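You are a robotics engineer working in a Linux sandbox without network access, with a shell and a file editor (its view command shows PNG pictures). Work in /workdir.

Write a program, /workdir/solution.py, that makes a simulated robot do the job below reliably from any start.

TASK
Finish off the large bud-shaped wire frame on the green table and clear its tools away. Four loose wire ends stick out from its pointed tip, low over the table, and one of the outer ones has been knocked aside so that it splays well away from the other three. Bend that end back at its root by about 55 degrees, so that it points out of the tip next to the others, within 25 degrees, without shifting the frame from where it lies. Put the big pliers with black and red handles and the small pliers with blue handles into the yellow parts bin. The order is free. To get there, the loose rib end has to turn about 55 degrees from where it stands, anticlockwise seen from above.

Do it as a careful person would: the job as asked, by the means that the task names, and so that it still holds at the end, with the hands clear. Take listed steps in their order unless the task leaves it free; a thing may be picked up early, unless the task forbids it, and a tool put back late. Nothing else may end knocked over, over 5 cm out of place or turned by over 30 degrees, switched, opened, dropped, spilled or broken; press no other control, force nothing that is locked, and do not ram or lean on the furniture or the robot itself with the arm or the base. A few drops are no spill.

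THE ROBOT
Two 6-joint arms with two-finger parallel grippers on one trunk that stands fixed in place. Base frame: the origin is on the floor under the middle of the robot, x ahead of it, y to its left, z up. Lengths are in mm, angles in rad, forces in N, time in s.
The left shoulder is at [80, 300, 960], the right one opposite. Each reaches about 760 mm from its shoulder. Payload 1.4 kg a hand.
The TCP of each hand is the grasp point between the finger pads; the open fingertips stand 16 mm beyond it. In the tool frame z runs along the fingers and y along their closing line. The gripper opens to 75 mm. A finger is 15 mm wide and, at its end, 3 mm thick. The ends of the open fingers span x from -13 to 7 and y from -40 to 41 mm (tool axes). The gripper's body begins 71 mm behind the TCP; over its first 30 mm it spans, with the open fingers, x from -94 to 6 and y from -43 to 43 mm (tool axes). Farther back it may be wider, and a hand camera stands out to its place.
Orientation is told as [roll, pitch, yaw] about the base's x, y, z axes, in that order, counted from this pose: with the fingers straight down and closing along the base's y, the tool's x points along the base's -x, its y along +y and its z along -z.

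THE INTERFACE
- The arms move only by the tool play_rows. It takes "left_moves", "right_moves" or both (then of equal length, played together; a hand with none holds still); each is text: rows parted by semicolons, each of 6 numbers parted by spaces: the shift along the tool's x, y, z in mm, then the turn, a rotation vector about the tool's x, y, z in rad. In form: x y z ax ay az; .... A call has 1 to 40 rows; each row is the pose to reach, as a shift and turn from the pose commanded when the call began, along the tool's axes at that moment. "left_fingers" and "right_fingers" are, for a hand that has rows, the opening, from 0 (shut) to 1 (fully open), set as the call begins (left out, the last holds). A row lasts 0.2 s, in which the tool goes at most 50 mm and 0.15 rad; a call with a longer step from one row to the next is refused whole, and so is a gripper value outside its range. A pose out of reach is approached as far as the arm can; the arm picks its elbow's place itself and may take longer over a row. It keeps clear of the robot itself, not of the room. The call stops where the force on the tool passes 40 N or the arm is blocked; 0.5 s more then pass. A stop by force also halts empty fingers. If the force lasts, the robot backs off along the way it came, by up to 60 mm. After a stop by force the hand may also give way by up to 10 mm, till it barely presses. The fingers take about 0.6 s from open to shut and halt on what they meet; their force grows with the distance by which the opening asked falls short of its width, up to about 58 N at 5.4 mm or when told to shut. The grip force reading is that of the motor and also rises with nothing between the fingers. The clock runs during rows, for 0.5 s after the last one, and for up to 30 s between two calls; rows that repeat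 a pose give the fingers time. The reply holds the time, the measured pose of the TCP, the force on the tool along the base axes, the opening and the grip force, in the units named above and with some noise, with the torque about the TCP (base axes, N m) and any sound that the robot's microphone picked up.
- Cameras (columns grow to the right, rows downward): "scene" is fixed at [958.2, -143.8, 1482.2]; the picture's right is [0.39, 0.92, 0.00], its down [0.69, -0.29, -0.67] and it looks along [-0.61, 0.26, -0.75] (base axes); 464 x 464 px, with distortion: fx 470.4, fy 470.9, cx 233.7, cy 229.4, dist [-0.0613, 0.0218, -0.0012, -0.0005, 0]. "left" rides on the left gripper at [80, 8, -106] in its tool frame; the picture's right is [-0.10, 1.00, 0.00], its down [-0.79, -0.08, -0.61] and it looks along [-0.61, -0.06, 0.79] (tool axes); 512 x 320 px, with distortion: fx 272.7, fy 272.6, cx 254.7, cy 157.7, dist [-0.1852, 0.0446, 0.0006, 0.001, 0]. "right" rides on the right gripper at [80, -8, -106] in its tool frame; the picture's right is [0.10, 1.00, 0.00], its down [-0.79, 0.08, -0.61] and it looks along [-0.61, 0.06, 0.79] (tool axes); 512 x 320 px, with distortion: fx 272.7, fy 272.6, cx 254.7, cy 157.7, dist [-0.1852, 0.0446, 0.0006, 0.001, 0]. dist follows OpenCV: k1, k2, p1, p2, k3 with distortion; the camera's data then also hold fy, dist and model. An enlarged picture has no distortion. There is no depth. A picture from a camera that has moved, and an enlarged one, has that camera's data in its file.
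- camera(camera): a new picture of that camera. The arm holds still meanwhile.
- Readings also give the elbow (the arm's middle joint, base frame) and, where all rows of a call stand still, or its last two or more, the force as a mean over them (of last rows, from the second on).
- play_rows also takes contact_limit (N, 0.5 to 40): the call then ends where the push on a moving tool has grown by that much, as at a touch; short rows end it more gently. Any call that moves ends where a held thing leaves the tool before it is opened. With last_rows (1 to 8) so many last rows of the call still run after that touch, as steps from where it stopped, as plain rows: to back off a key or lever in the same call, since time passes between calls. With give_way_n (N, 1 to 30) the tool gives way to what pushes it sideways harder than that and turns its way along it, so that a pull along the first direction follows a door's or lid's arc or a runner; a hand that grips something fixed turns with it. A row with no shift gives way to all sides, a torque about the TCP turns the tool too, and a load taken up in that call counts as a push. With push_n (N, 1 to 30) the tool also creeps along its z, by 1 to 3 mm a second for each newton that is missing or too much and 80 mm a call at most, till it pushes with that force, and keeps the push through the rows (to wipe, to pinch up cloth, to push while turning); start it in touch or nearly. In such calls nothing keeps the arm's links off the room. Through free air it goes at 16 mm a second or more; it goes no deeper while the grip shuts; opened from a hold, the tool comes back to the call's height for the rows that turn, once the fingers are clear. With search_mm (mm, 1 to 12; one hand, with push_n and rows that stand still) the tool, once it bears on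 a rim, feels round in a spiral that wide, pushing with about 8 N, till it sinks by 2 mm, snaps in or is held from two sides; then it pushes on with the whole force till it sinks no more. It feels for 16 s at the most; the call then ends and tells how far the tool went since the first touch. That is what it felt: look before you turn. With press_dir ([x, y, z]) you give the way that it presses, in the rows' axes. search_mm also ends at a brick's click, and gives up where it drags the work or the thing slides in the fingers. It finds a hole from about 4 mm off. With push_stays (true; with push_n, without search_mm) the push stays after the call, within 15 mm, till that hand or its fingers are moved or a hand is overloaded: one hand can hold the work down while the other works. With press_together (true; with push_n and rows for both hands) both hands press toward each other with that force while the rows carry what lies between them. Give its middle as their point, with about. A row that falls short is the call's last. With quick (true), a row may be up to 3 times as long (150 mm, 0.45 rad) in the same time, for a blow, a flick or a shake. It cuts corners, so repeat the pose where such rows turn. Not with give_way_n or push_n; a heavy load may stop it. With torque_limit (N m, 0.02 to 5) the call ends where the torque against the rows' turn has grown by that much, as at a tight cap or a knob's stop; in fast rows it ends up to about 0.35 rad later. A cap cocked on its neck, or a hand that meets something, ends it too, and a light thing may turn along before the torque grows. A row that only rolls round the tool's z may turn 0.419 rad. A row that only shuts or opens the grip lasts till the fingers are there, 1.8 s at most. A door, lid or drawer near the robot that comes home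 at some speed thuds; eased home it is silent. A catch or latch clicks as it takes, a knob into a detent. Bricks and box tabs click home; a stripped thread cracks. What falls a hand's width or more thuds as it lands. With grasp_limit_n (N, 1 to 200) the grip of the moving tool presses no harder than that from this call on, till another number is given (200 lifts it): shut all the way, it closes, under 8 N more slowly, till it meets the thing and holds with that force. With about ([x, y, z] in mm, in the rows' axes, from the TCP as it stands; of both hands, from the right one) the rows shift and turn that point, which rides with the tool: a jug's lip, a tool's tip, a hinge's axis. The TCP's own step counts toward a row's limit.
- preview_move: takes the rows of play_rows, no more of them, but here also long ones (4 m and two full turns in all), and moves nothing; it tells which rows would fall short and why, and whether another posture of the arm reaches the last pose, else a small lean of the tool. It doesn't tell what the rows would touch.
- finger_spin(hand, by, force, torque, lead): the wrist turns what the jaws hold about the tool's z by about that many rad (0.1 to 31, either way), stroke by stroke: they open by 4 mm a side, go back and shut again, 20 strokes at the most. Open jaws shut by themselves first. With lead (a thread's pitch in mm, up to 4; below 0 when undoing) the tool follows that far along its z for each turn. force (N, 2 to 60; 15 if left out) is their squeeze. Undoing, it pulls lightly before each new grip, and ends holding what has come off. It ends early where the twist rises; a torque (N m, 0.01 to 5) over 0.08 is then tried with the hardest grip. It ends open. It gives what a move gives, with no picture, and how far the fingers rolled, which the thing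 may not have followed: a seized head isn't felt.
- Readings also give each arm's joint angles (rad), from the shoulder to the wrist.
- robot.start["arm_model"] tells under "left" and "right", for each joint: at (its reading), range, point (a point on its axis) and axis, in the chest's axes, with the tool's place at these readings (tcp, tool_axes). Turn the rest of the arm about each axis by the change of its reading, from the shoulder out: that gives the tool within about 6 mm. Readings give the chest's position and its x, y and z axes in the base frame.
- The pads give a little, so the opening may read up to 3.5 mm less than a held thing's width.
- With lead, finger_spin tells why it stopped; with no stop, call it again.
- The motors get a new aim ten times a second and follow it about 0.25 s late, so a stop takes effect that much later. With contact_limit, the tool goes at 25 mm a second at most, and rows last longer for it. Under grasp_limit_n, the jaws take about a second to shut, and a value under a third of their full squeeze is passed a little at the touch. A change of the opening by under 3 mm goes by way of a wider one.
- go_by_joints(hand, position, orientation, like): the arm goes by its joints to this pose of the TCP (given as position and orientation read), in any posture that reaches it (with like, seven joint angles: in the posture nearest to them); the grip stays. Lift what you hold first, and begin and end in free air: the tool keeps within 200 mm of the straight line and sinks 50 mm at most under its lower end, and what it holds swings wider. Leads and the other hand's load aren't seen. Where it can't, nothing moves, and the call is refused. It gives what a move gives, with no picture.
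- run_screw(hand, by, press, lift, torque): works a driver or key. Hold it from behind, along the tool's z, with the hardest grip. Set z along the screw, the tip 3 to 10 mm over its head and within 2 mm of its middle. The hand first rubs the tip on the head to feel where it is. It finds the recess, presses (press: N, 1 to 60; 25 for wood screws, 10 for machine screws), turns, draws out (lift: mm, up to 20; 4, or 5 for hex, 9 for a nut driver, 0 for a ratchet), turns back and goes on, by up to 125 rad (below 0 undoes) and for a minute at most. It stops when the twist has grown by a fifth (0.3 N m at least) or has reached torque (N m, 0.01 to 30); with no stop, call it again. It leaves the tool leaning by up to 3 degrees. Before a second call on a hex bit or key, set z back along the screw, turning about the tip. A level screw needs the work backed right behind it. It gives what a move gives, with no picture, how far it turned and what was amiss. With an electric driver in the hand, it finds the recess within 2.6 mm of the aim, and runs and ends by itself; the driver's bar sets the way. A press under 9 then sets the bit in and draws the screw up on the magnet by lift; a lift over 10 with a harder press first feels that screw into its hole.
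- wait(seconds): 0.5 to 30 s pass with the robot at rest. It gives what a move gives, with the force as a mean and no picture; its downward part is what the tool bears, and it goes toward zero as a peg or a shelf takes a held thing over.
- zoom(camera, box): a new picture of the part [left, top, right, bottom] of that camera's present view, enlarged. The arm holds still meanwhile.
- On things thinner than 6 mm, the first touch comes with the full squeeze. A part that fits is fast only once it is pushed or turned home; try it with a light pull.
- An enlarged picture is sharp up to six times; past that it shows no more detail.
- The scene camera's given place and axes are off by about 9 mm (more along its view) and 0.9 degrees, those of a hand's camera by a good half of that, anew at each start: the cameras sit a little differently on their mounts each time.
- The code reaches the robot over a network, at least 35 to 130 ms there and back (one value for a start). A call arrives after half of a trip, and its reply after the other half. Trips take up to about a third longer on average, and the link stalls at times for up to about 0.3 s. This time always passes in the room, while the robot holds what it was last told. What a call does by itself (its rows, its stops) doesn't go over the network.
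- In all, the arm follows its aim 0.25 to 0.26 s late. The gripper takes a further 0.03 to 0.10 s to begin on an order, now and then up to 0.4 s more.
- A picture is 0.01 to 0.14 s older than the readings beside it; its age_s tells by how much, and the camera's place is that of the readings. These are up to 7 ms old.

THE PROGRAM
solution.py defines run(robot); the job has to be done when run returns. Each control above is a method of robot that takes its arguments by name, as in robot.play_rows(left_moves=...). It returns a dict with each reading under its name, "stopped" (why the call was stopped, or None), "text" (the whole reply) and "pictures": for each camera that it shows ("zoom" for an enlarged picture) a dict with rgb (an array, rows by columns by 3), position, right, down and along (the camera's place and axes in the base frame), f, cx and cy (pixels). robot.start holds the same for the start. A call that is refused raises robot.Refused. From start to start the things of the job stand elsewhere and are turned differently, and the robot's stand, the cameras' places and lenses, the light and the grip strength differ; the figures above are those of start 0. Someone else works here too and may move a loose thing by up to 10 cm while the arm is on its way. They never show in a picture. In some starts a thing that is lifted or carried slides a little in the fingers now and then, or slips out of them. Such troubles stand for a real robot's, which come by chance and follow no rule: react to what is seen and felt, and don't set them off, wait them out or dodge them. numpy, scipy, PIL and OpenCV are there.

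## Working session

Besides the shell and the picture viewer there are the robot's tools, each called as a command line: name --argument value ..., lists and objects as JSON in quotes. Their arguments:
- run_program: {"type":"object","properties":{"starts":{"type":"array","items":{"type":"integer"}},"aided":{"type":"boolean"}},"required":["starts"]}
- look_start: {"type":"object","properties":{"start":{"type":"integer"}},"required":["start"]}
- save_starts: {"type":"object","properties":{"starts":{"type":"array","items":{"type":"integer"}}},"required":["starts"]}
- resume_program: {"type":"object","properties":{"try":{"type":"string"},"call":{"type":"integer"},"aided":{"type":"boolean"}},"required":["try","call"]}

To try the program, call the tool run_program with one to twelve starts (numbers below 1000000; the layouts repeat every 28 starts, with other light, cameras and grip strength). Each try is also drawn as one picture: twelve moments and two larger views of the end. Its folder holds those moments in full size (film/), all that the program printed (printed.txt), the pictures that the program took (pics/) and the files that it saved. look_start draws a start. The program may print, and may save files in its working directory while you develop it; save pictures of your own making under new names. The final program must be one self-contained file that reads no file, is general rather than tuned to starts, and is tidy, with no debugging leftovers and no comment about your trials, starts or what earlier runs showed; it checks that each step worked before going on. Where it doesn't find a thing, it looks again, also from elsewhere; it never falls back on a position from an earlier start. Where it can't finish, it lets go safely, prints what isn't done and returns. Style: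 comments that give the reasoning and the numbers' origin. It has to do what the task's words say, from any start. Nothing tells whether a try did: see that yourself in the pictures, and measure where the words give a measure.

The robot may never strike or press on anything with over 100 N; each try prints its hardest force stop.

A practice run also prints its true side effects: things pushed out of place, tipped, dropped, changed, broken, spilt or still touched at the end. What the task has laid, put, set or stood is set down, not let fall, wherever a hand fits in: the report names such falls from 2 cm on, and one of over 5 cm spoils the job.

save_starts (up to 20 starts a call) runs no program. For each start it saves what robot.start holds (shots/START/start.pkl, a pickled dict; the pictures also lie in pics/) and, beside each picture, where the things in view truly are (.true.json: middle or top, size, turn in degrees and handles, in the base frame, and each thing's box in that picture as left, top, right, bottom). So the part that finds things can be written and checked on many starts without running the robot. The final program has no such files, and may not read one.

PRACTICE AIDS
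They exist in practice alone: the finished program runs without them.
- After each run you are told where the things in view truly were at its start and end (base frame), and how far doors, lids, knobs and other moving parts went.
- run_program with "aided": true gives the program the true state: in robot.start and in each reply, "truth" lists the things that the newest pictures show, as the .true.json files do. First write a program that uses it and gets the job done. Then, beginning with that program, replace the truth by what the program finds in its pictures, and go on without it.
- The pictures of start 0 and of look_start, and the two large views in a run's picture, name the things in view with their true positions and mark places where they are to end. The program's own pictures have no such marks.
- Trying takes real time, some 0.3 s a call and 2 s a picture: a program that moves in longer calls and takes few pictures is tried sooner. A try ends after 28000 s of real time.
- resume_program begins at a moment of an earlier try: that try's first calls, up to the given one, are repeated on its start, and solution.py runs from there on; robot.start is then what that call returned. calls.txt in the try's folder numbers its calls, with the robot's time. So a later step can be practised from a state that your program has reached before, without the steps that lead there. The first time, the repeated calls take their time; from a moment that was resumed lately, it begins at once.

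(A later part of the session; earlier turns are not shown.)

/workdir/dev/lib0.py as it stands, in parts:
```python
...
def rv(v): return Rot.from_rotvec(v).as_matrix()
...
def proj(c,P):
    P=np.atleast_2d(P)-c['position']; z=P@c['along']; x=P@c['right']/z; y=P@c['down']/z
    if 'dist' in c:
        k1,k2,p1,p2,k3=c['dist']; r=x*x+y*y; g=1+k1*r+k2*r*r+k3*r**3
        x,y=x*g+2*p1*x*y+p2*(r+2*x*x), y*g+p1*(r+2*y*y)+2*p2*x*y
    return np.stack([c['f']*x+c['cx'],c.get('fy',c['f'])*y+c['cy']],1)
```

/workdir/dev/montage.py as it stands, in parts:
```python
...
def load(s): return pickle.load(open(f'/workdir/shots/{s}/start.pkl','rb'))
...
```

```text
truly, at the end (base frame, mm): loose rib end middle [673.0, -72.0, 760.0], turned to 55.0 degrees (shut 0.0, open 178.0); combination pliers middle [335.0, 115.0, 728.0], turned 89.0 degrees; scrap tray top [401.0, -140.0, 724.0], turned -180.0 degrees; small blue pliers middle [383.0, 382.0, 727.0], turned -157.0 degrees; pliers handle middle [401.0, 363.0, 726.0], turned to 6.0 degrees (shut 0.0, open 32.0); loose rib end tip middle [723.0, -167.0, 777.0], turned to -0.0 degrees (shut 0.0, open 178.0); loose rib end tip middle [688.0, -160.0, 752.0], turned to -0.0 degrees (shut 0.0, open 178.0); thick wooden mandrel middle [491.0, 480.0, 780.0], turned -180.0 degrees; loose rib end middle middle [690.0, -123.0, 756.0], turned to -0.0 degrees (shut 0.0, open 178.0); loose rib end middle middle [715.0, -125.0, 771.0], turned to -0.0 degrees (shut 0.0, open 178.0); loose rib end tip middle [628.0, -89.0, 782.0], turned to -0.0 degrees (shut 0.0, open 178.0); loose rib end tip middle [748.0, -142.0, 760.0], turned to -0.0 degrees (shut 0.0, open 178.0); pliers handle middle [309.0, 101.0, 728.0], turned to 1.0 degrees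 (shut 0.0, open 32.0); loose rib end middle middle [653.0, -80.0, 770.0], turned to -0.0 degrees (shut 0.0, open 178.0); loose rib end middle [693.0, -93.0, 759.0], turned to -0.0 degrees (shut 0.0, open 178.0); loose rib end middle middle [735.0, -110.0, 761.0], turned to 0.0 degrees (shut 0.0, open 178.0)
truly, parts that move: pliers handle turns from 0 (shut) to 32 (open) degrees: 6 at the start, 6 to 6 on the way, 6 at the end; pliers handle turns from 0 (shut) to 32 (open) degrees: 1 at the start, 1 to 1 on the way, 1 at the end; upright wire end turns from 0 (shut) to 178 (open) degrees: -0 at the start, -0 to -0 on the way, -0 at the end; upright wire end tip turns from 0 (shut) to 178 (open) degrees: -0 at the start, -0 to -0 on the way, -0 at the end; upright wire end middle turns from 0 (shut) to 178 (open) degrees: 0 at the start, 0 to 0 on the way, 0 at the end; upright wire end tip turns from 0 (shut) to 178 (open) degrees: -0 at the start, -0 to -0 on the way, -0 at the end; raised wire end turns from 0 (shut) to 178 (open) degrees: -0 at the start, -0 to -0 on the way, -0 at the end; raised wire end middle turns from 0 (shut) to 178 (open) degrees: 0 at the start, 0 to 0 on the way, 0 at the end
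move right [ 360 -300  950] got [ 360.  -301.9  948.5] err [ 0.  -1.9 -1.5] [-0.3  0.5 -0. ] F [7.3, 0.5, 0.6] None []
move right [ 437. -226.  940.] got [ 436.7 -225.5  945.2] err [-0.3  0.5  5.2] [ 0.5 -1.  -0.5] F [-5.6, -1.5, -2.6] None []
move right [ 537. -326.  910.] got [ 539.2 -323.2  911. ] err [2.2 2.8 1. ] [-0.2 -0.2  0.4] F [-12.6, -0.3, -2.3] None []
move right [ 517. -226.  880.] got [ 515.1 -228.4  870.2] err [-1.9 -2.4 -9.8] [-0.3  1.3  0.3] F [7.0, 1.0, 0.5] None []
move right [ 617. -326.  870.] got [ 616.5 -324.4  879.5] err [-0.5  1.6  9.5] [ 0.3 -1.2 -0.4] F [-12.2, -0.4, -1.7] None []

start 16: the program ran to its end; ended at 12 s after 22 calls; force stops 0; side effects: none; picture: runs/006_start16/film.png
truly, at the start (base frame, mm): combination pliers middle [319.0, 85.0, 728.0], turned 94.0 degrees; scrap tray top [320.0, -174.0, 724.0], turned 180.0 degrees; small blue pliers middle [315.0, 364.0, 727.0], turned 100.0 degrees; parts bin middle [320.0, -174.0, 782.0], turned 180.0 degrees; thick wooden mandrel middle [410.0, 446.0, 780.0], turned 180.0 degrees; pliers handle middle [292.0, 350.0, 726.0], turned to 6.0 degrees (shut 0.0, open 32.0); upright wire end tip middle [453.0, 545.0, 876.0], turned to -0.0 degrees (shut 0.0, open 178.0); pliers handle middle [294.0, 69.0, 728.0], turned to 1.0 degrees (shut 0.0, open 32.0); large wire frame middle [606.0, 49.0, 870.0], turned 180.0 degrees; upright wire end tip middle [519.0, 653.0, 886.0], turned to -0.0 degrees (shut 0.0, open 178.0); small started wire frame middle [540.0, 566.0, 770.0], turned 180.0 degrees
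truly, at the end (base frame, mm): loose rib end middle [592.0, -108.0, 760.0], turned to 55.0 degrees (shut 0.0, open 178.0); combination pliers middle [319.0, 85.0, 728.0], turned 94.0 degrees; scrap tray top [320.0, -174.0, 724.0], turned 180.0 degrees; small blue pliers middle [315.0, 364.0, 727.0], turned 100.0 degrees; loose rib end tip middle [642.0, -203.0, 777.0], turned to -0.0 degrees (shut 0.0, open 178.0); loose rib end tip middle [607.0, -196.0, 752.0], turned to -0.0 degrees (shut 0.0, open 178.0); loose rib end middle middle [609.0, -158.0, 756.0], turned to -0.0 degrees (shut 0.0, open 178.0); loose rib end middle middle [634.0, -160.0, 771.0], turned to -0.0 degrees (shut 0.0, open 178.0); loose rib end tip middle [667.0, -177.0, 760.0], turned to -0.0 degrees (shut 0.0, open 178.0); loose rib end tip middle [547.0, -124.0, 782.0], turned to -0.0 degrees (shut 0.0, open 178.0); loose rib end middle middle [572.0, -115.0, 770.0], turned to -0.0 degrees (shut 0.0, open 178.0); loose rib end middle middle [654.0, -146.0, 761.0], turned to 0.0 degrees (shut 0.0, open 178.0); loose rib end middle [612.0, -128.0, 759.0], turned to -0.0 degrees (shut 0.0, open 178.0); loose rib end middle [626.0, -126.0, 766.0], turned to -0.0 degrees (shut 0.0, open 178.0); loose rib end middle [644.0, -121.0, 761.0], turned to -0.0 degrees (shut 0.0, open 178.0); parts bin middle [320.0, -174.0, 782.0], turned 180.0 degrees
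truly, parts that move: pliers handle turns from 0 (shut) to 32 (open) degrees: 6 at the start, 6 to 6 on the way, 6 at the end; upright wire end tip turns from 0 (shut) to 178 (open) degrees: -0 at the start, -0 to -0 on the way, -0 at the end; pliers handle turns from 0 (shut) to 32 (open) degrees: 1 at the start, 1 to 1 on the way, 1 at the end; upright wire end tip turns from 0 (shut) to 178 (open) degrees: -0 at the start, -0 to -0 on the way, -0 at the end; short hooked wire end turns from 0 (shut) to 178 (open) degrees: -0 at the start, -0 to -0 on the way, -0 at the end; upright wire end middle turns from 0 (shut) to 178 (open) degrees: 0 at the start, 0 to 0 on the way, 0 at the end; raised wire end middle turns from 0 (shut) to 178 (open) degrees: 0 at the start, 0 to 0 on the way, 0 at the end; raised wire end tip turns from 0 (shut) to 178 (open) degrees: -0 at the start, -0 to -0 on the way, -0 at the end
move right [ 360. -300. 1035.] got [ 357.6 -300.3 1034.2] err [-2.4 -0.3 -0.4] [-0.4  0.4 -0.4] F [-7.0, 1.8, -5.4] None []
move right [ 356. -261.  940.] got [ 359.9 -261.2  944.5] err [ 3.9 -0.2  4.5] [ 0.3 -0.9 -0.3] F [-0.1, -0.6, 1.9] None []
move right [ 456. -361.  910.] got [ 455.4 -357.3  907.3] err [-0.6  3.7 -2.7] [0.1 0.1 0.5] F [-1.4, 0.6, 0.0] None []
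move right [ 436. -261.  880.] got [ 437.7 -262.5  883.5] err [ 1.7 -1.5  3.5] [ 0.1 -0.3  0.2] F [0.2, -0.1, 1.3] None []
move right [ 536. -361.  870.] got [ 535.4 -358.9  866.7] err [-0.6  2.1 -3.3] [-0.2  0.2 -0.2] F [3.8, 0.8, 2.4] None []

start 19: the program ran to its end; ended at 11 s after 22 calls; force stops 0; side effects: none; picture: runs/006_start19/film.png
truly, at the start (base frame, mm): combination pliers middle [321.0, 156.0, 728.0], turned 79.0 degrees; scrap tray top [370.0, -114.0, 724.0], turned -180.0 degrees; small blue pliers middle [349.0, 410.0, 727.0], turned 23.0 degrees; pliers handle middle [331.0, 430.0, 726.0], turned to 6.0 degrees (shut 0.0, open 32.0); parts bin middle [370.0, -114.0, 782.0], turned -180.0 degrees; raised wire end tip middle [565.0, 183.0, 987.0], turned to -0.0 degrees (shut 0.0, open 178.0); thick wooden mandrel middle [460.0, 506.0, 780.0], turned -180.0 degrees; pliers handle middle [293.0, 148.0, 728.0], turned to 1.0 degrees (shut 0.0, open 32.0); upright wire end tip middle [611.0, 539.0, 879.0], turned to -0.0 degrees (shut 0.0, open 178.0); large wire frame middle [656.0, 110.0, 870.0], turned -180.0 degrees; upright wire end middle middle [610.0, 541.0, 851.0], turned to -0.0 degrees (shut 0.0, open 178.0); loose rib end tip middle [657.0, -134.0, 752.0], turned to -0.0 degrees (shut 0.0, open 178.0); loose rib end tip middle [692.0, -141.0, 777.0], turned to -0.0 degrees (shut 0.0, open 178.0); loose rib end middle middle [659.0, -97.0, 756.0], turned to -0.0 degrees (shut 0.0, open 178.0); loose rib end middle middle [684.0, -99.0, 771.0], turned to -0.0 degrees (shut 0.0, open 178.0); loose rib end tip middle [717.0, -116.0, 760.0], turned to -0.0 degrees (shut 0.0, open 178.0)
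truly, at the end (base frame, mm): loose rib end middle [642.0, -46.0, 760.0], turned to 55.0 degrees (shut 0.0, open 178.0); combination pliers middle [321.0, 156.0, 728.0], turned 79.0 degrees; small blue pliers middle [349.0, 410.0, 727.0], turned 23.0 degrees; loose rib end tip middle [692.0, -141.0, 777.0], turned to -0.0 degrees (shut 0.0, open 178.0); loose rib end tip middle [657.0, -134.0, 752.0], turned to -0.0 degrees (shut 0.0, open 178.0); pliers handle middle [331.0, 430.0, 726.0], turned to 6.0 degrees (shut 0.0, open 32.0); raised wire end tip middle [565.0, 183.0, 987.0], turned to -0.0 degrees (shut 0.0, open 178.0); loose rib end middle middle [659.0, -97.0, 756.0], turned to -0.0 degrees (shut 0.0, open 178.0); thick wooden mandrel middle [460.0, 506.0, 780.0], turned -180.0 degrees; loose rib end middle middle [684.0, -99.0, 771.0], turned to -0.0 degrees (shut 0.0, open 178.0); pliers handle middle [293.0, 148.0, 728.0], turned to 1.0 degrees (shut 0.0, open 32.0); loose rib end tip middle [597.0, -63.0, 782.0], turned to -0.0 degrees (shut 0.0, open 178.0); loose rib end tip middle [717.0, -116.0, 760.0], turned to -0.0 degrees (shut 0.0, open 178.0); loose rib end middle middle [622.0, -54.0, 770.0], turned to -0.0 degrees (shut 0.0, open 178.0); loose rib end middle [662.0, -67.0, 759.0], turned to -0.0 degrees (shut 0.0, open 178.0); loose rib end middle middle [704.0, -84.0, 761.0], turned to 0.0 degrees (shut 0.0, open 178.0)
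truly, parts that move: pliers handle turns from 0 (shut) to 32 (open) degrees: 6 at the start, 6 to 6 on the way, 6 at the end; raised wire end tip turns from 0 (shut) to 178 (open) degrees: -0 at the start, -0 to -0 on the way, -0 at the end; pliers handle turns from 0 (shut) to 32 (open) degrees: 1 at the start, 1 to 1 on the way, 1 at the end; upright wire end tip turns from 0 (shut) to 178 (open) degrees: -0 at the start, -0 to -0 on the way, -0 at the end; upright wire end middle turns from 0 (shut) to 178 (open) degrees: -0 at the start, -0 to -0 on the way, -0 at the end; loose rib end tip turns from 0 (shut) to 178 (open) degrees: -0 at the start, -0 to -0 on the way, -0 at the end; loose rib end tip turns from 0 (shut) to 178 (open) degrees: -0 at the start, -0 to -0 on the way, -0 at the end; loose rib end middle turns from 0 (shut) to 178 (open) degrees: -0 at the start, -0 to -0 on the way, -0 at the end
move right [ 360 -300  950] got [ 362.9 -299.8  948.1] err [ 2.9  0.2 -1.9] [-0.2 -0.2  0.1] F [4.4, -0.2, 0.3] None []
move right [ 406. -200.  940.] got [ 400.1 -199.2  944.4] err [-5.9  0.8  4.4] [ 0.2 -0.2 -0.3] F [-5.6, -2.1, -1.1] None []
move right [ 506. -300.  910.] got [ 508.6 -299.9  910.6] err [2.6 0.1 0.6] [-0.1  0.1  0. ] F [-7.1, -1.0, -1.8] None []
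move right [ 486. -200.  880.] got [ 486.9 -201.7  882.9] err [ 0.9 -1.7  2.9] [ 0.2 -0.5  0.4] F [0.6, 0.9, 0.8] None []
move right [ 586. -300.  870.] got [ 583.2 -298.2  867.5] err [-2.8  1.8 -2.5] [-0.2  0.5 -0.4] F [-11.8, -1.4, -1.3] None []

start 25: the program ran to its end; ended at 10 s after 22 calls; force stops 0; side effects: none; picture: runs/006_start25/film.png
truly, at the start (base frame, mm): combination pliers middle [280.0, 185.0, 728.0], turned -94.0 degrees; scrap tray top [320.0, -164.0, 724.0], turned -180.0 degrees; small blue pliers middle [412.0, 323.0, 727.0], turned 163.0 degrees; pliers handle middle [414.0, 296.0, 726.0], turned to 6.0 degrees (shut 0.0, open 32.0); thick wooden mandrel middle [410.0, 456.0, 780.0], turned -180.0 degrees; parts bin middle [320.0, -164.0, 782.0], turned -180.0 degrees; pliers handle middle [306.0, 197.0, 728.0], turned to 1.0 degrees (shut 0.0, open 32.0); upright wire end tip middle [561.0, 489.0, 879.0], turned to -0.0 degrees (shut 0.0, open 178.0); upright wire end middle middle [560.0, 491.0, 851.0], turned to -0.0 degrees (shut 0.0, open 178.0); loose rib end tip middle [547.0, -113.0, 782.0], turned to -0.0 degrees (shut 0.0, open 178.0); upright wire end middle [560.0, 492.0, 828.0], turned to -0.0 degrees (shut 0.0, open 178.0); large wire frame middle [606.0, 60.0, 870.0], turned -180.0 degrees; small started wire frame middle [540.0, 576.0, 770.0], turned 180.0 degrees; upright wire end middle middle [625.0, 596.0, 852.0], turned to 0.0 degrees (shut 0.0, open 178.0)
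truly, at the end (base frame, mm): loose rib end middle [592.0, -96.0, 760.0], turned to 55.0 degrees (shut 0.0, open 178.0); combination pliers middle [280.0, 185.0, 728.0], turned -94.0 degrees; small blue pliers middle [412.0, 323.0, 727.0], turned 163.0 degrees; pliers handle middle [414.0, 296.0, 726.0], turned to 6.0 degrees (shut 0.0, open 32.0); thick wooden mandrel middle [410.0, 456.0, 780.0], turned -180.0 degrees; pliers handle middle [306.0, 197.0, 728.0], turned to 1.0 degrees (shut 0.0, open 32.0); loose rib end tip middle [642.0, -191.0, 777.0], turned to -0.0 degrees (shut 0.0, open 178.0); loose rib end tip middle [607.0, -184.0, 752.0], turned to -0.0 degrees (shut 0.0, open 178.0); loose rib end middle middle [609.0, -147.0, 756.0], turned to -0.0 degrees (shut 0.0, open 178.0); loose rib end middle middle [634.0, -149.0, 771.0], turned to -0.0 degrees (shut 0.0, open 178.0); loose rib end tip middle [547.0, -113.0, 782.0], turned to -0.0 degrees (shut 0.0, open 178.0); loose rib end tip middle [667.0, -166.0, 760.0], turned to -0.0 degrees (shut 0.0, open 178.0); upright wire end tip middle [561.0, 489.0, 879.0], turned to -0.0 degrees (shut 0.0, open 178.0); upright wire end middle middle [560.0, 491.0, 851.0], turned to -0.0 degrees (shut 0.0, open 178.0); upright wire end middle [560.0, 492.0, 828.0], turned to -0.0 degrees (shut 0.0, open 178.0); loose rib end middle middle [572.0, -104.0, 770.0], turned to -0.0 degrees (shut 0.0, open 178.0)
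truly, parts that move: pliers handle turns from 0 (shut) to 32 (open) degrees: 6 at the start, 6 to 6 on the way, 6 at the end; pliers handle turns from 0 (shut) to 32 (open) degrees: 1 at the start, 1 to 1 on the way, 1 at the end; upright wire end tip turns from 0 (shut) to 178 (open) degrees: -0 at the start, -0 to -0 on the way, -0 at the end; upright wire end middle turns from 0 (shut) to 178 (open) degrees: -0 at the start, -0 to -0 on the way, -0 at the end; loose rib end tip turns from 0 (shut) to 178 (open) degrees: -0 at the start, -0 to -0 on the way, -0 at the end; upright wire end turns from 0 (shut) to 178 (open) degrees: -0 at the start, -0 to -0 on the way, -0 at the end; upright wire end middle turns from 0 (shut) to 178 (open) degrees: 0 at the start, 0 to 0 on the way, 0 at the end; raised wire end turns from 0 (shut) to 178 (open) degrees: -0 at the start, -0 to -0 on the way, -0 at the end
move right [ 360 -300  950] got [ 362.2 -300.4  947.5] err [ 2.2 -0.4 -2.5] [-0.2  0.3  0.1] F [6.1, -0.8, 0.6] None []
move right [ 356. -250.  940.] got [ 353.6 -251.8  943.6] err [-2.4 -1.8  3.6] [ 0.3 -0.9 -0.8] F [-3.7, -1.5, -1.0] None []
move right [ 456. -350.  910.] got [ 457.3 -346.   909.5] err [ 1.3  4.  -0.5] [0.1 0.2 0.2] F [-5.6, 0.6, -0.7] None []
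move right [ 436. -250.  880.] got [ 436.5 -251.   883.5] err [ 0.5 -1.   3.5] [ 0.2 -0.1  0.7] F [-0.6, -0.9, 1.6] None []
move right [ 536. -350.  870.] got [ 534.1 -347.9  869.4] err [-1.9  2.1 -0.6] [-0.2 -0.1 -0.6] F [-7.4, 0.7, -1.8] None []

start 27: the program ran to its end; ended at 11 s after 22 calls; force stops 0; side effects: none; picture: runs/006_start27/film.png
truly, at the start (base frame, mm): combination pliers middle [355.0, 196.0, 728.0], turned -112.0 degrees; scrap tray top [352.0, -90.0, 724.0], turned -180.0 degrees; small blue pliers middle [373.0, 463.0, 727.0], turned -3.0 degrees; parts bin middle [352.0, -90.0, 782.0], turned -180.0 degrees; raised wire end middle middle [528.0, 192.0, 977.0], turned to 0.0 degrees (shut 0.0, open 178.0); raised wire end tip middle [547.0, 207.0, 987.0], turned to -0.0 degrees (shut 0.0, open 178.0); pliers handle middle [384.0, 199.0, 728.0], turned to 1.0 degrees (shut 0.0, open 32.0); loose rib end tip middle [639.0, -110.0, 752.0], turned to -0.0 degrees (shut 0.0, open 178.0); loose rib end tip middle [674.0, -117.0, 777.0], turned to -0.0 degrees (shut 0.0, open 178.0); loose rib end middle middle [641.0, -73.0, 756.0], turned to -0.0 degrees (shut 0.0, open 178.0); loose rib end middle middle [666.0, -75.0, 771.0], turned to -0.0 degrees (shut 0.0, open 178.0); loose rib end middle middle [686.0, -60.0, 761.0], turned to 0.0 degrees (shut 0.0, open 178.0); red lamp cord middle [98.0, -499.0, 1093.0]; pliers handle middle [365.0, 489.0, 726.0], turned to 6.0 degrees (shut 0.0, open 32.0); large wire frame middle [638.0, 134.0, 870.0], turned -180.0 degrees; thick wooden mandrel middle [442.0, 530.0, 780.0], turned -180.0 degrees
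truly, at the end (base frame, mm): loose rib end middle [624.0, -22.0, 760.0], turned to 55.0 degrees (shut 0.0, open 178.0); combination pliers middle [355.0, 196.0, 728.0], turned -112.0 degrees; scrap tray top [352.0, -90.0, 724.0], turned -180.0 degrees; small blue pliers middle [373.0, 463.0, 727.0], turned -3.0 degrees; loose rib end tip middle [674.0, -117.0, 777.0], turned to -0.0 degrees (shut 0.0, open 178.0); loose rib end tip middle [639.0, -110.0, 752.0], turned to -0.0 degrees (shut 0.0, open 178.0); loose rib end middle middle [641.0, -73.0, 756.0], turned to -0.0 degrees (shut 0.0, open 178.0); loose rib end middle middle [666.0, -75.0, 771.0], turned to -0.0 degrees (shut 0.0, open 178.0); loose rib end tip middle [579.0, -39.0, 782.0], turned to -0.0 degrees (shut 0.0, open 178.0); loose rib end tip middle [699.0, -92.0, 760.0], turned to -0.0 degrees (shut 0.0, open 178.0); loose rib end middle middle [604.0, -30.0, 770.0], turned to -0.0 degrees (shut 0.0, open 178.0); loose rib end middle [644.0, -43.0, 759.0], turned to -0.0 degrees (shut 0.0, open 178.0); loose rib end middle middle [686.0, -60.0, 761.0], turned to 0.0 degrees (shut 0.0, open 178.0); raised wire end middle middle [528.0, 192.0, 977.0], turned to 0.0 degrees (shut 0.0, open 178.0); loose rib end middle [658.0, -41.0, 766.0], turned to -0.0 degrees (shut 0.0, open 178.0); loose rib end middle [676.0, -36.0, 761.0], turned to -0.0 degrees (shut 0.0, open 178.0)
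truly, parts that move: raised wire end middle turns from 0 (shut) to 178 (open) degrees: 0 at the start, 0 to 0 on the way, 0 at the end; raised wire end tip turns from 0 (shut) to 178 (open) degrees: -0 at the start, -0 to -0 on the way, -0 at the end; pliers handle turns from 0 (shut) to 32 (open) degrees: 1 at the start, 1 to 1 on the way, 1 at the end; loose rib end tip turns from 0 (shut) to 178 (open) degrees: -0 at the start, -0 to -0 on the way, -0 at the end; loose rib end tip turns from 0 (shut) to 178 (open) degrees: -0 at the start, -0 to -0 on the way, -0 at the end; loose rib end middle turns from 0 (shut) to 178 (open) degrees: -0 at the start, -0 to -0 on the way, -0 at the end; loose rib end middle turns from 0 (shut) to 178 (open) degrees: -0 at the start, -0 to -0 on the way, -0 at the end; loose rib end middle turns from 0 (shut) to 178 (open) degrees: 0 at the start, 0 to 0 on the way, 0 at the end
move right [ 360 -300  950] got [ 364.1 -298.7  948.3] err [ 4.1  1.3 -1.7] [ 0.1 -0.2  0.1] F [5.3, 2.0, 1.5] None []
move right [ 388. -176.  940.] got [ 383.8 -177.5  943.5] err [-4.2 -1.5  3.5] [-0.1 -0.3 -0.6] F [-3.8, -2.4, -1.7] None []
move right [ 488. -276.  910.] got [ 485.4 -275.3  908.2] err [-2.6  0.7 -1.8] [-0.1  0.3  0.1] F [-6.0, 0.0, -0.5] None []
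move right [ 468. -176.  880.] got [ 471.1 -178.8  881.7] err [ 3.1 -2.8  1.7] [0.3 0.  0.4] F [-4.2, -2.3, -1.6] None []
move right [ 568. -276.  870.] got [ 568.8 -271.8  870.3] err [0.8 4.2 0.3] [-0.3 -0.  -0.1] F [3.1, 0.8, 2.5] None []
```

```bash
cd /workdir; cat > dev/rec1.py <<'E'
import sys; sys.path.insert(0,'/workdir/dev')
from lib0 import *
from scipy.optimize import least_squares
import itertools
S=[0,1,3,4,11,14,16,19,25,27]
def adj(c,x,about=None):
    c=dict(c); R=rv(x[:3])
    for k in('right','down','along'): c[k]=R@c[k]
    c['position']=c['position']+x[3:6] if about is None else about+R@(c['position']-about)+x[3:6]
    return c
def wiremap(rgb,s=1.2,k=9):
    im=cv2.GaussianBlur(rgb.astype(np.float32),(0,0),s)+4
    g=(im[...,0]+im[...,2])/2/im[...,1]
    se=cv2.getStructuringElement(cv2.MORPH_ELLIPSE,(k,k))
    th=cv2.morphologyEx(g,cv2.MORPH_TOPHAT,se)
    bg=g-th
    return th,bg
if __name__=='__main__':
  out={}
  for s in S:
    L=pickle.load(open(f'/workdir/runs/006_start{s}/log.pkl','rb'))
    sc=L[0]['pictures']['scene']
    T=json.load(open(f'/workdir/shots/{s}/pics/000_scene.true.json'))['things']
    use=[t for t in T if 'size' in t and 'box' in t and t['name'] in('parts bin','thick wooden mandrel','combination pliers','small blue pliers')]
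    def res(x):
        c=adj(sc,x); r=[]
        for t in use:
            P=np.array(list(itertools.product([-.5,.5],repeat=3)))*t['size']@rv([0,0,np.radians(t['yaw'])]).T+t['centre']
            uv=proj(c,P); b=np.r_[uv.min(0),uv.max(0)]
            r+=[b[i]-t['box'][i] for i in range(4) if 2<t['box'][i]<461]
        return np.r_[r,x[:3]/0.016,x[3:]/9]
    f=least_squares(res,np.zeros(6),loss='soft_l1',x_scale=[.01]*3+[10]*3)
    print(s,np.round(np.degrees(f.x[:3]),2),np.round(f.x[3:],1),np.round(f.fun[:-6],0).astype(int))
  L=pickle.load(open(f'/workdir/runs/006_start0/log.pkl','rb'))
  Z=[r['pictures']['zoom'] for r in L if 'zoom' in r.get('pictures',{})]
  print([round(z['f']) for z in Z])
  a=[Z[i]['rgb'] for i in (-1,-2,-3)]
  M=np.vstack([np.hstack([x,cv2.cvtColor(np.clip(wiremap(x,0.8,7)[0]*1000,0,255).astype(np.uint8),cv2.COLOR_GRAY2RGB)]) for x in a])
  cv2.imwrite('/workdir/viz/a.png',cv2.resize(M[...,::-1],None,fx=1.4,fy=1.4))
E
python3 dev/rec1.py
```

```text
0 [0.11 0.68 0.72] [15.8 -1.5  4.4] [-13  -4  10   5  -5  -7   0   8   0  -1   1   0  -7  -1   1   4]
1 [ 0.04 -0.21 -0.5 ] [1.6 0.1 6.1] [ -2 -11   2  11  -1  -2   2   0   0   0   3   2  -2  -3   0   2]
3 [ 0.68  0.83 -0.87] [10.  13.7  9.7] [-4 -4  3  4 -1 -8  1  5 -1  0  2  2 -2 -3  1  0]
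4 [ 0.66 -0.55 -0.26] [15.4  2.5  3.9] [-1 -7  0  8 -1 -6  0  8  0  0  2  1 -2 -3  1  0]
11 [-0.1   0.72  0.35] [16.4 -4.8  2.6] [-13  -5  11   5  -6  -8   1   3   2  -1  -1   0  -5  -1   1   3]
14 [-2.96  1.01 -0.07] [-31.6 -28.3 136.9] [  0 -12  -1   1  -1   0  13   1  -7   0   7  -1  -5 -21   6   5]
16 [ 1.61 -0.7  -0.9 ] [-1.  10.8 46.9] [-2 -4  3  8 -3 -6  0  5  0  0  1  5 -2 -4  3  0]
19 [ 0.33  0.77 -0.19] [10.5  6.9  5.5] [-2 -2  4  6 -6 -4  0  9  0  0  1  0 -7 -1  1  3]
25 [-0.02 -1.67  2.4 ] [-38.5   4.1  31.1] [-17  -3  11   6   0  -7   4   8  -1  -4   9   0  -1   0  -1  16]
27 [-0.66  0.95  0.1 ] [  0.5 -36.3  13. ] [-2 -5 13  6 -2 -4  8 14 -1  1 12 -2 -4 -1  0  3]
[1994, 1966, 1938, 1989, 1960, 1932, 1963, 1935, 1906, 488, 489, 492, 489]
```

View /workdir/viz/a.png

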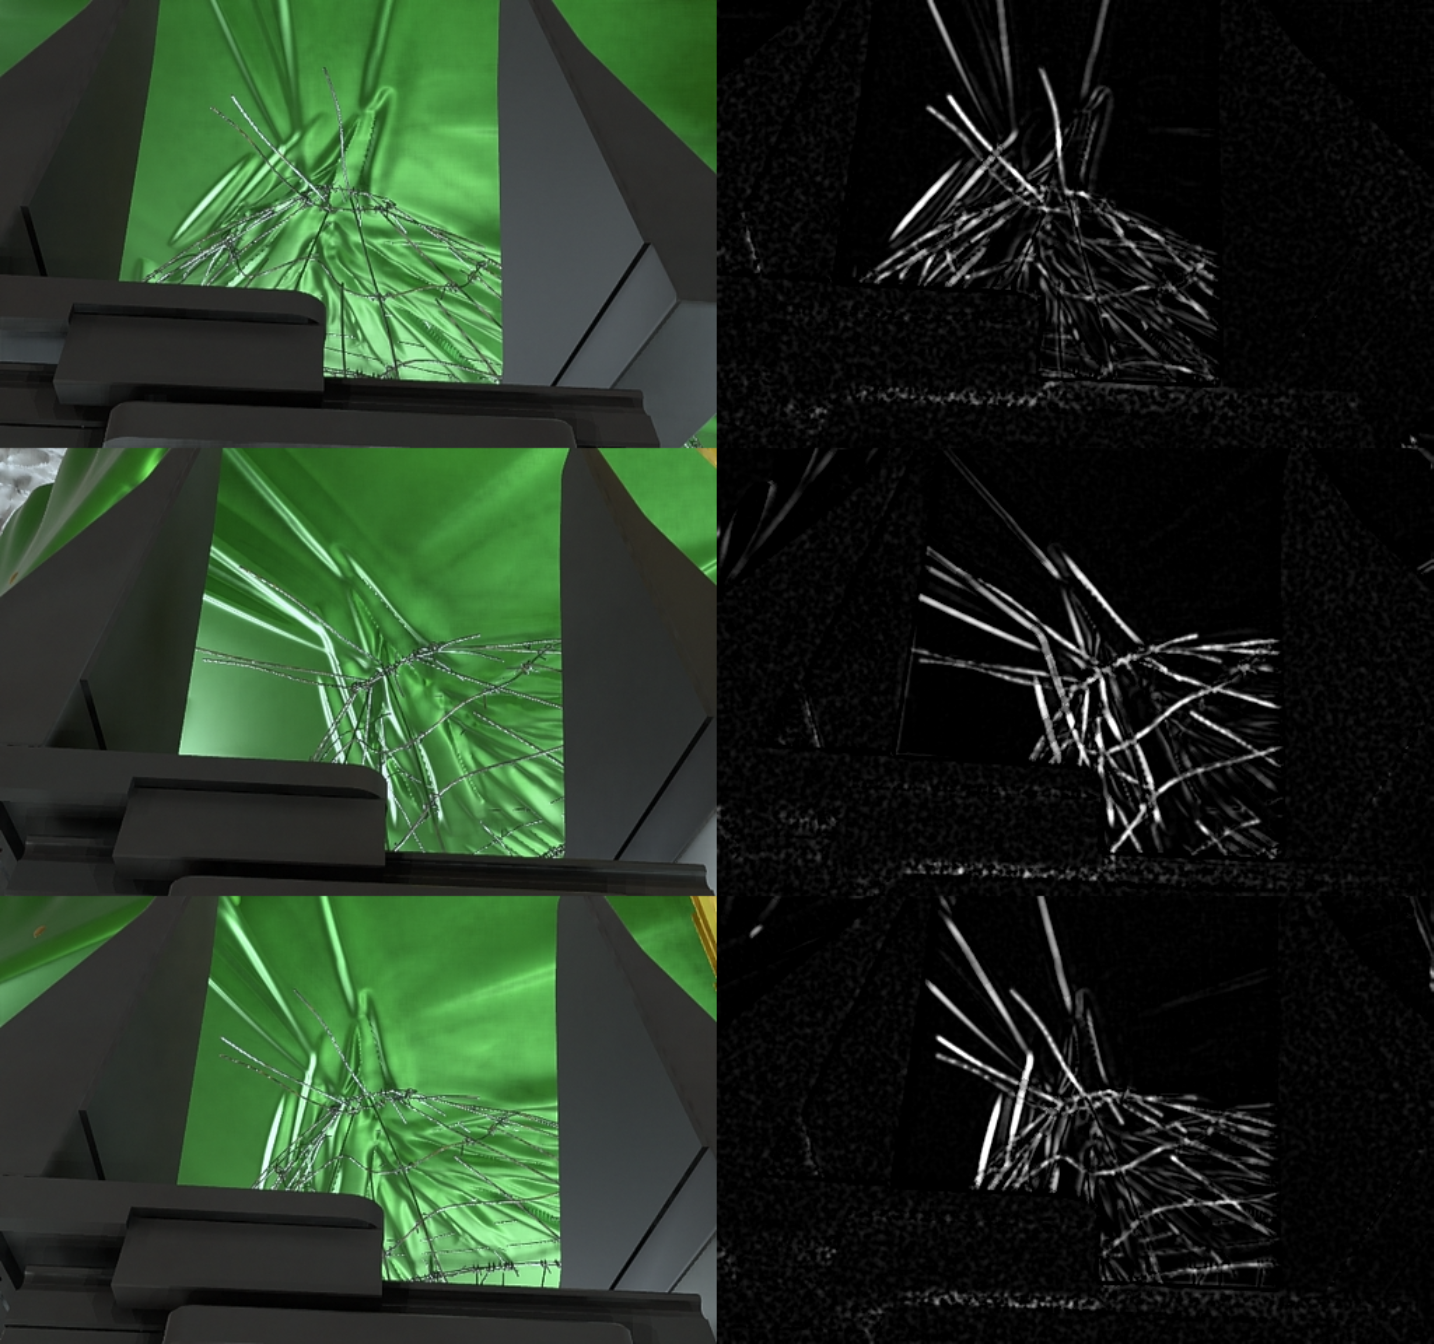

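```bash
cd /workdir; cat > dev/wm.py <<'E'
import numpy as np, cv2
def wiremap(rgb,w=3.0):
    """w: wire width px"""
    lin=(rgb.astype(np.float32)/255)**2.2
    lin=cv2.GaussianBlur(lin,(0,0),max(0.6,w/4))
    C=np.maximum(lin[...,1]-(lin[...,0]+lin[...,2])/2,0)
    k=int(2*w+1)|1
    se=cv2.getStructuringElement(cv2.MORPH_ELLIPSE,(k,k))
    bg=cv2.morphologyEx(C,cv2.MORPH_CLOSE,se)
    m=(bg-C)/(bg+0.01)
    m*=np.clip((0.93-lin[...,1])/0.25,0,1)
    return m,bg
E
cat > dev/t.py <<'E'
import sys; sys.path.insert(0,'/workdir/dev')
from lib0 import *; from wm import *
rows=[]
for s,i in((0,-2),(11,-3),(25,-4)):
  L=pickle.load(open(f'/workdir/runs/006_start{s}/log.pkl','rb'))
  Z=[r['pictures']['zoom'] for r in L if 'zoom' in r.get('pictures',{})]
  x=Z[i]['rgb']
  rows.append(np.hstack([x,cv2.cvtColor(np.clip(wiremap(x,3)[0]*400,0,255).astype(np.uint8),cv2.COLOR_GRAY2RGB)]))
cv2.imwrite('/workdir/viz/a.png',cv2.resize(np.vstack(rows)[...,::-1],None,fx=1.3,fy=1.3))
E
python3 dev/t.py
```

```text
(no output)
```

View /workdir/viz/a.png

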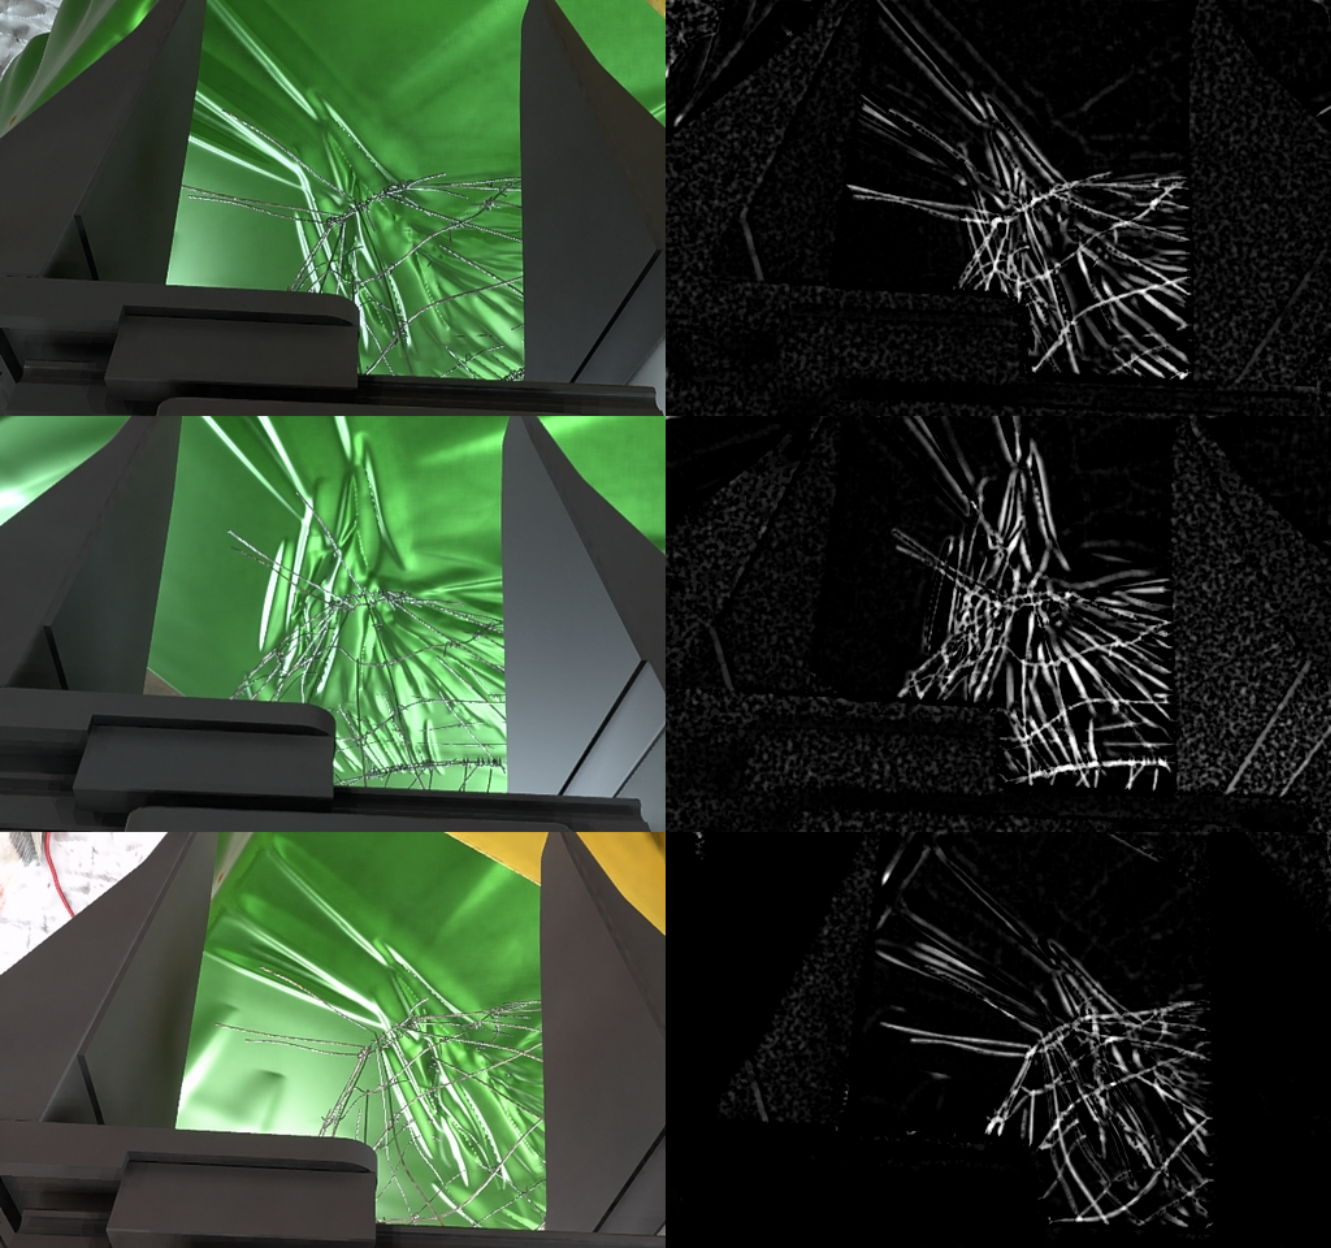

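```bash
cd /workdir; cat > dev/wm.py <<'E'
import numpy as np, cv2
def wiremap(rgb,w=3.0):
    """w: wire width px -> likelihood 0..1, greenness of the background"""
    im=cv2.GaussianBlur(rgb.astype(np.float32),(0,0),max(0.6,w/4))
    k=int(2*w+2)|1
    se=cv2.getStructuringElement(cv2.MORPH_ELLIPSE,(k,k))
    rb=(im[...,0]+im[...,2])/2; g=im[...,1]
    grey=(rb+4)/(g+4); bgg=cv2.morphologyEx(grey,cv2.MORPH_OPEN,se)
    a=(grey-bgg)/np.maximum(1-bgg,0.15)
    lin=(im/255)**2.2
    C=np.maximum(lin[...,1]-(lin[...,0]+lin[...,2])/2,0)
    bg=cv2.morphologyEx(C,cv2.MORPH_CLOSE,se)
    b=(bg-C)/(bg+0.002)*np.clip((0.97-lin[...,1])/0.2,0,1)
    green=(bgg<0.9)&(cv2.morphologyEx(im[...,0]/(g+4),cv2.MORPH_OPEN,se)<0.88)&(cv2.morphologyEx(im[...,2]/(g+4),cv2.MORPH_OPEN,se)<0.88)
    return np.clip(np.minimum(a,b),0,1)*green,green
E
cat > dev/rec2.py <<'E'
import sys; sys.path.insert(0,'/workdir/dev')
from lib0 import *; from wm import *
S=[0,1,3,4,11,14,16,19,25,27]
FC={0:(681,84),1:(736,84),3:(688,34),4:(656,136),11:(706,184),14:(687,84),16:(606,49),19:(656,110),25:(606,60),27:(638,134)}
V=[]
for s in S:
    L=pickle.load(open(f'/workdir/runs/006_start{s}/log.pkl','rb'))
    Z=[r['pictures']['zoom'] for r in L if 'zoom' in r.get('pictures',{})]
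    T=[z for z in Z if z['rgb'].shape[0]==464]
    C=np.r_[FC[s],0.]
    dist=np.linalg.norm(T[0]['position']-C-[0,0,850])
    f=dist*1.6
    lo=np.min([[-z['cx']/z['f']*f,-z['cy']/z['f']*f] for z in T],0); hi=np.max([[(464-z['cx'])/z['f']*f,(464-z['cy'])/z['f']*f] for z in T],0)
    W,H=np.ceil(hi-lo).astype(int)
    M=np.zeros((H,W),np.float32); G=np.zeros((H,W),np.float32); I=np.zeros((H,W,3),np.uint8)
    for z in T:
        m,g=wiremap(z['rgb'],2.0*z['f']/dist)
        k=f/z['f']; A=np.array([[k,0,-z['cx']*k-lo[0]],[0,k,-z['cy']*k-lo[1]]])
        M=np.maximum(M,cv2.warpAffine(m,A,(W,H))); G=np.maximum(G,cv2.warpAffine(g.astype(np.float32),A,(W,H))); I=np.maximum(I,cv2.warpAffine(z['rgb'],A,(W,H)))
    c={k:T[0][k] for k in('right','down','along')}; c.update(position=T[0]['position']-C,f=f,cx=-lo[0],cy=-lo[1],M=M,G=G>0.5,rgb=I,s=s)
    V.append(c); print(s,M.shape,round(dist),round(T[0]['f']))
pickle.dump(V,open('/workdir/dev/sceneviews.pkl','wb'))
ims=[cv2.resize(np.dstack([np.clip(c['M']*600,0,255)]*2+[np.maximum(np.clip(c['M']*600,0,255),60*~c['G'])]).astype(np.uint8),(560,560),interpolation=cv2.INTER_AREA) for c in V[:6]]
cv2.imwrite('/workdir/viz/a.png',np.vstack([np.hstack(ims[:3]),np.hstack(ims[3:])]))
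E
python3 dev/rec2.py
```

```text
0 (686, 830) 727 1994
1 (717, 794) 756 2126
3 (731, 731) 1440 4388
4 (741, 789) 637 1819
11 (797, 573) 895 2542
14 (772, 771) 1029 2966
16 (753, 750) 856 2497
19 (669, 841) 683 1845
25 (782, 778) 1007 2824
27 (778, 613) 831 2426
```

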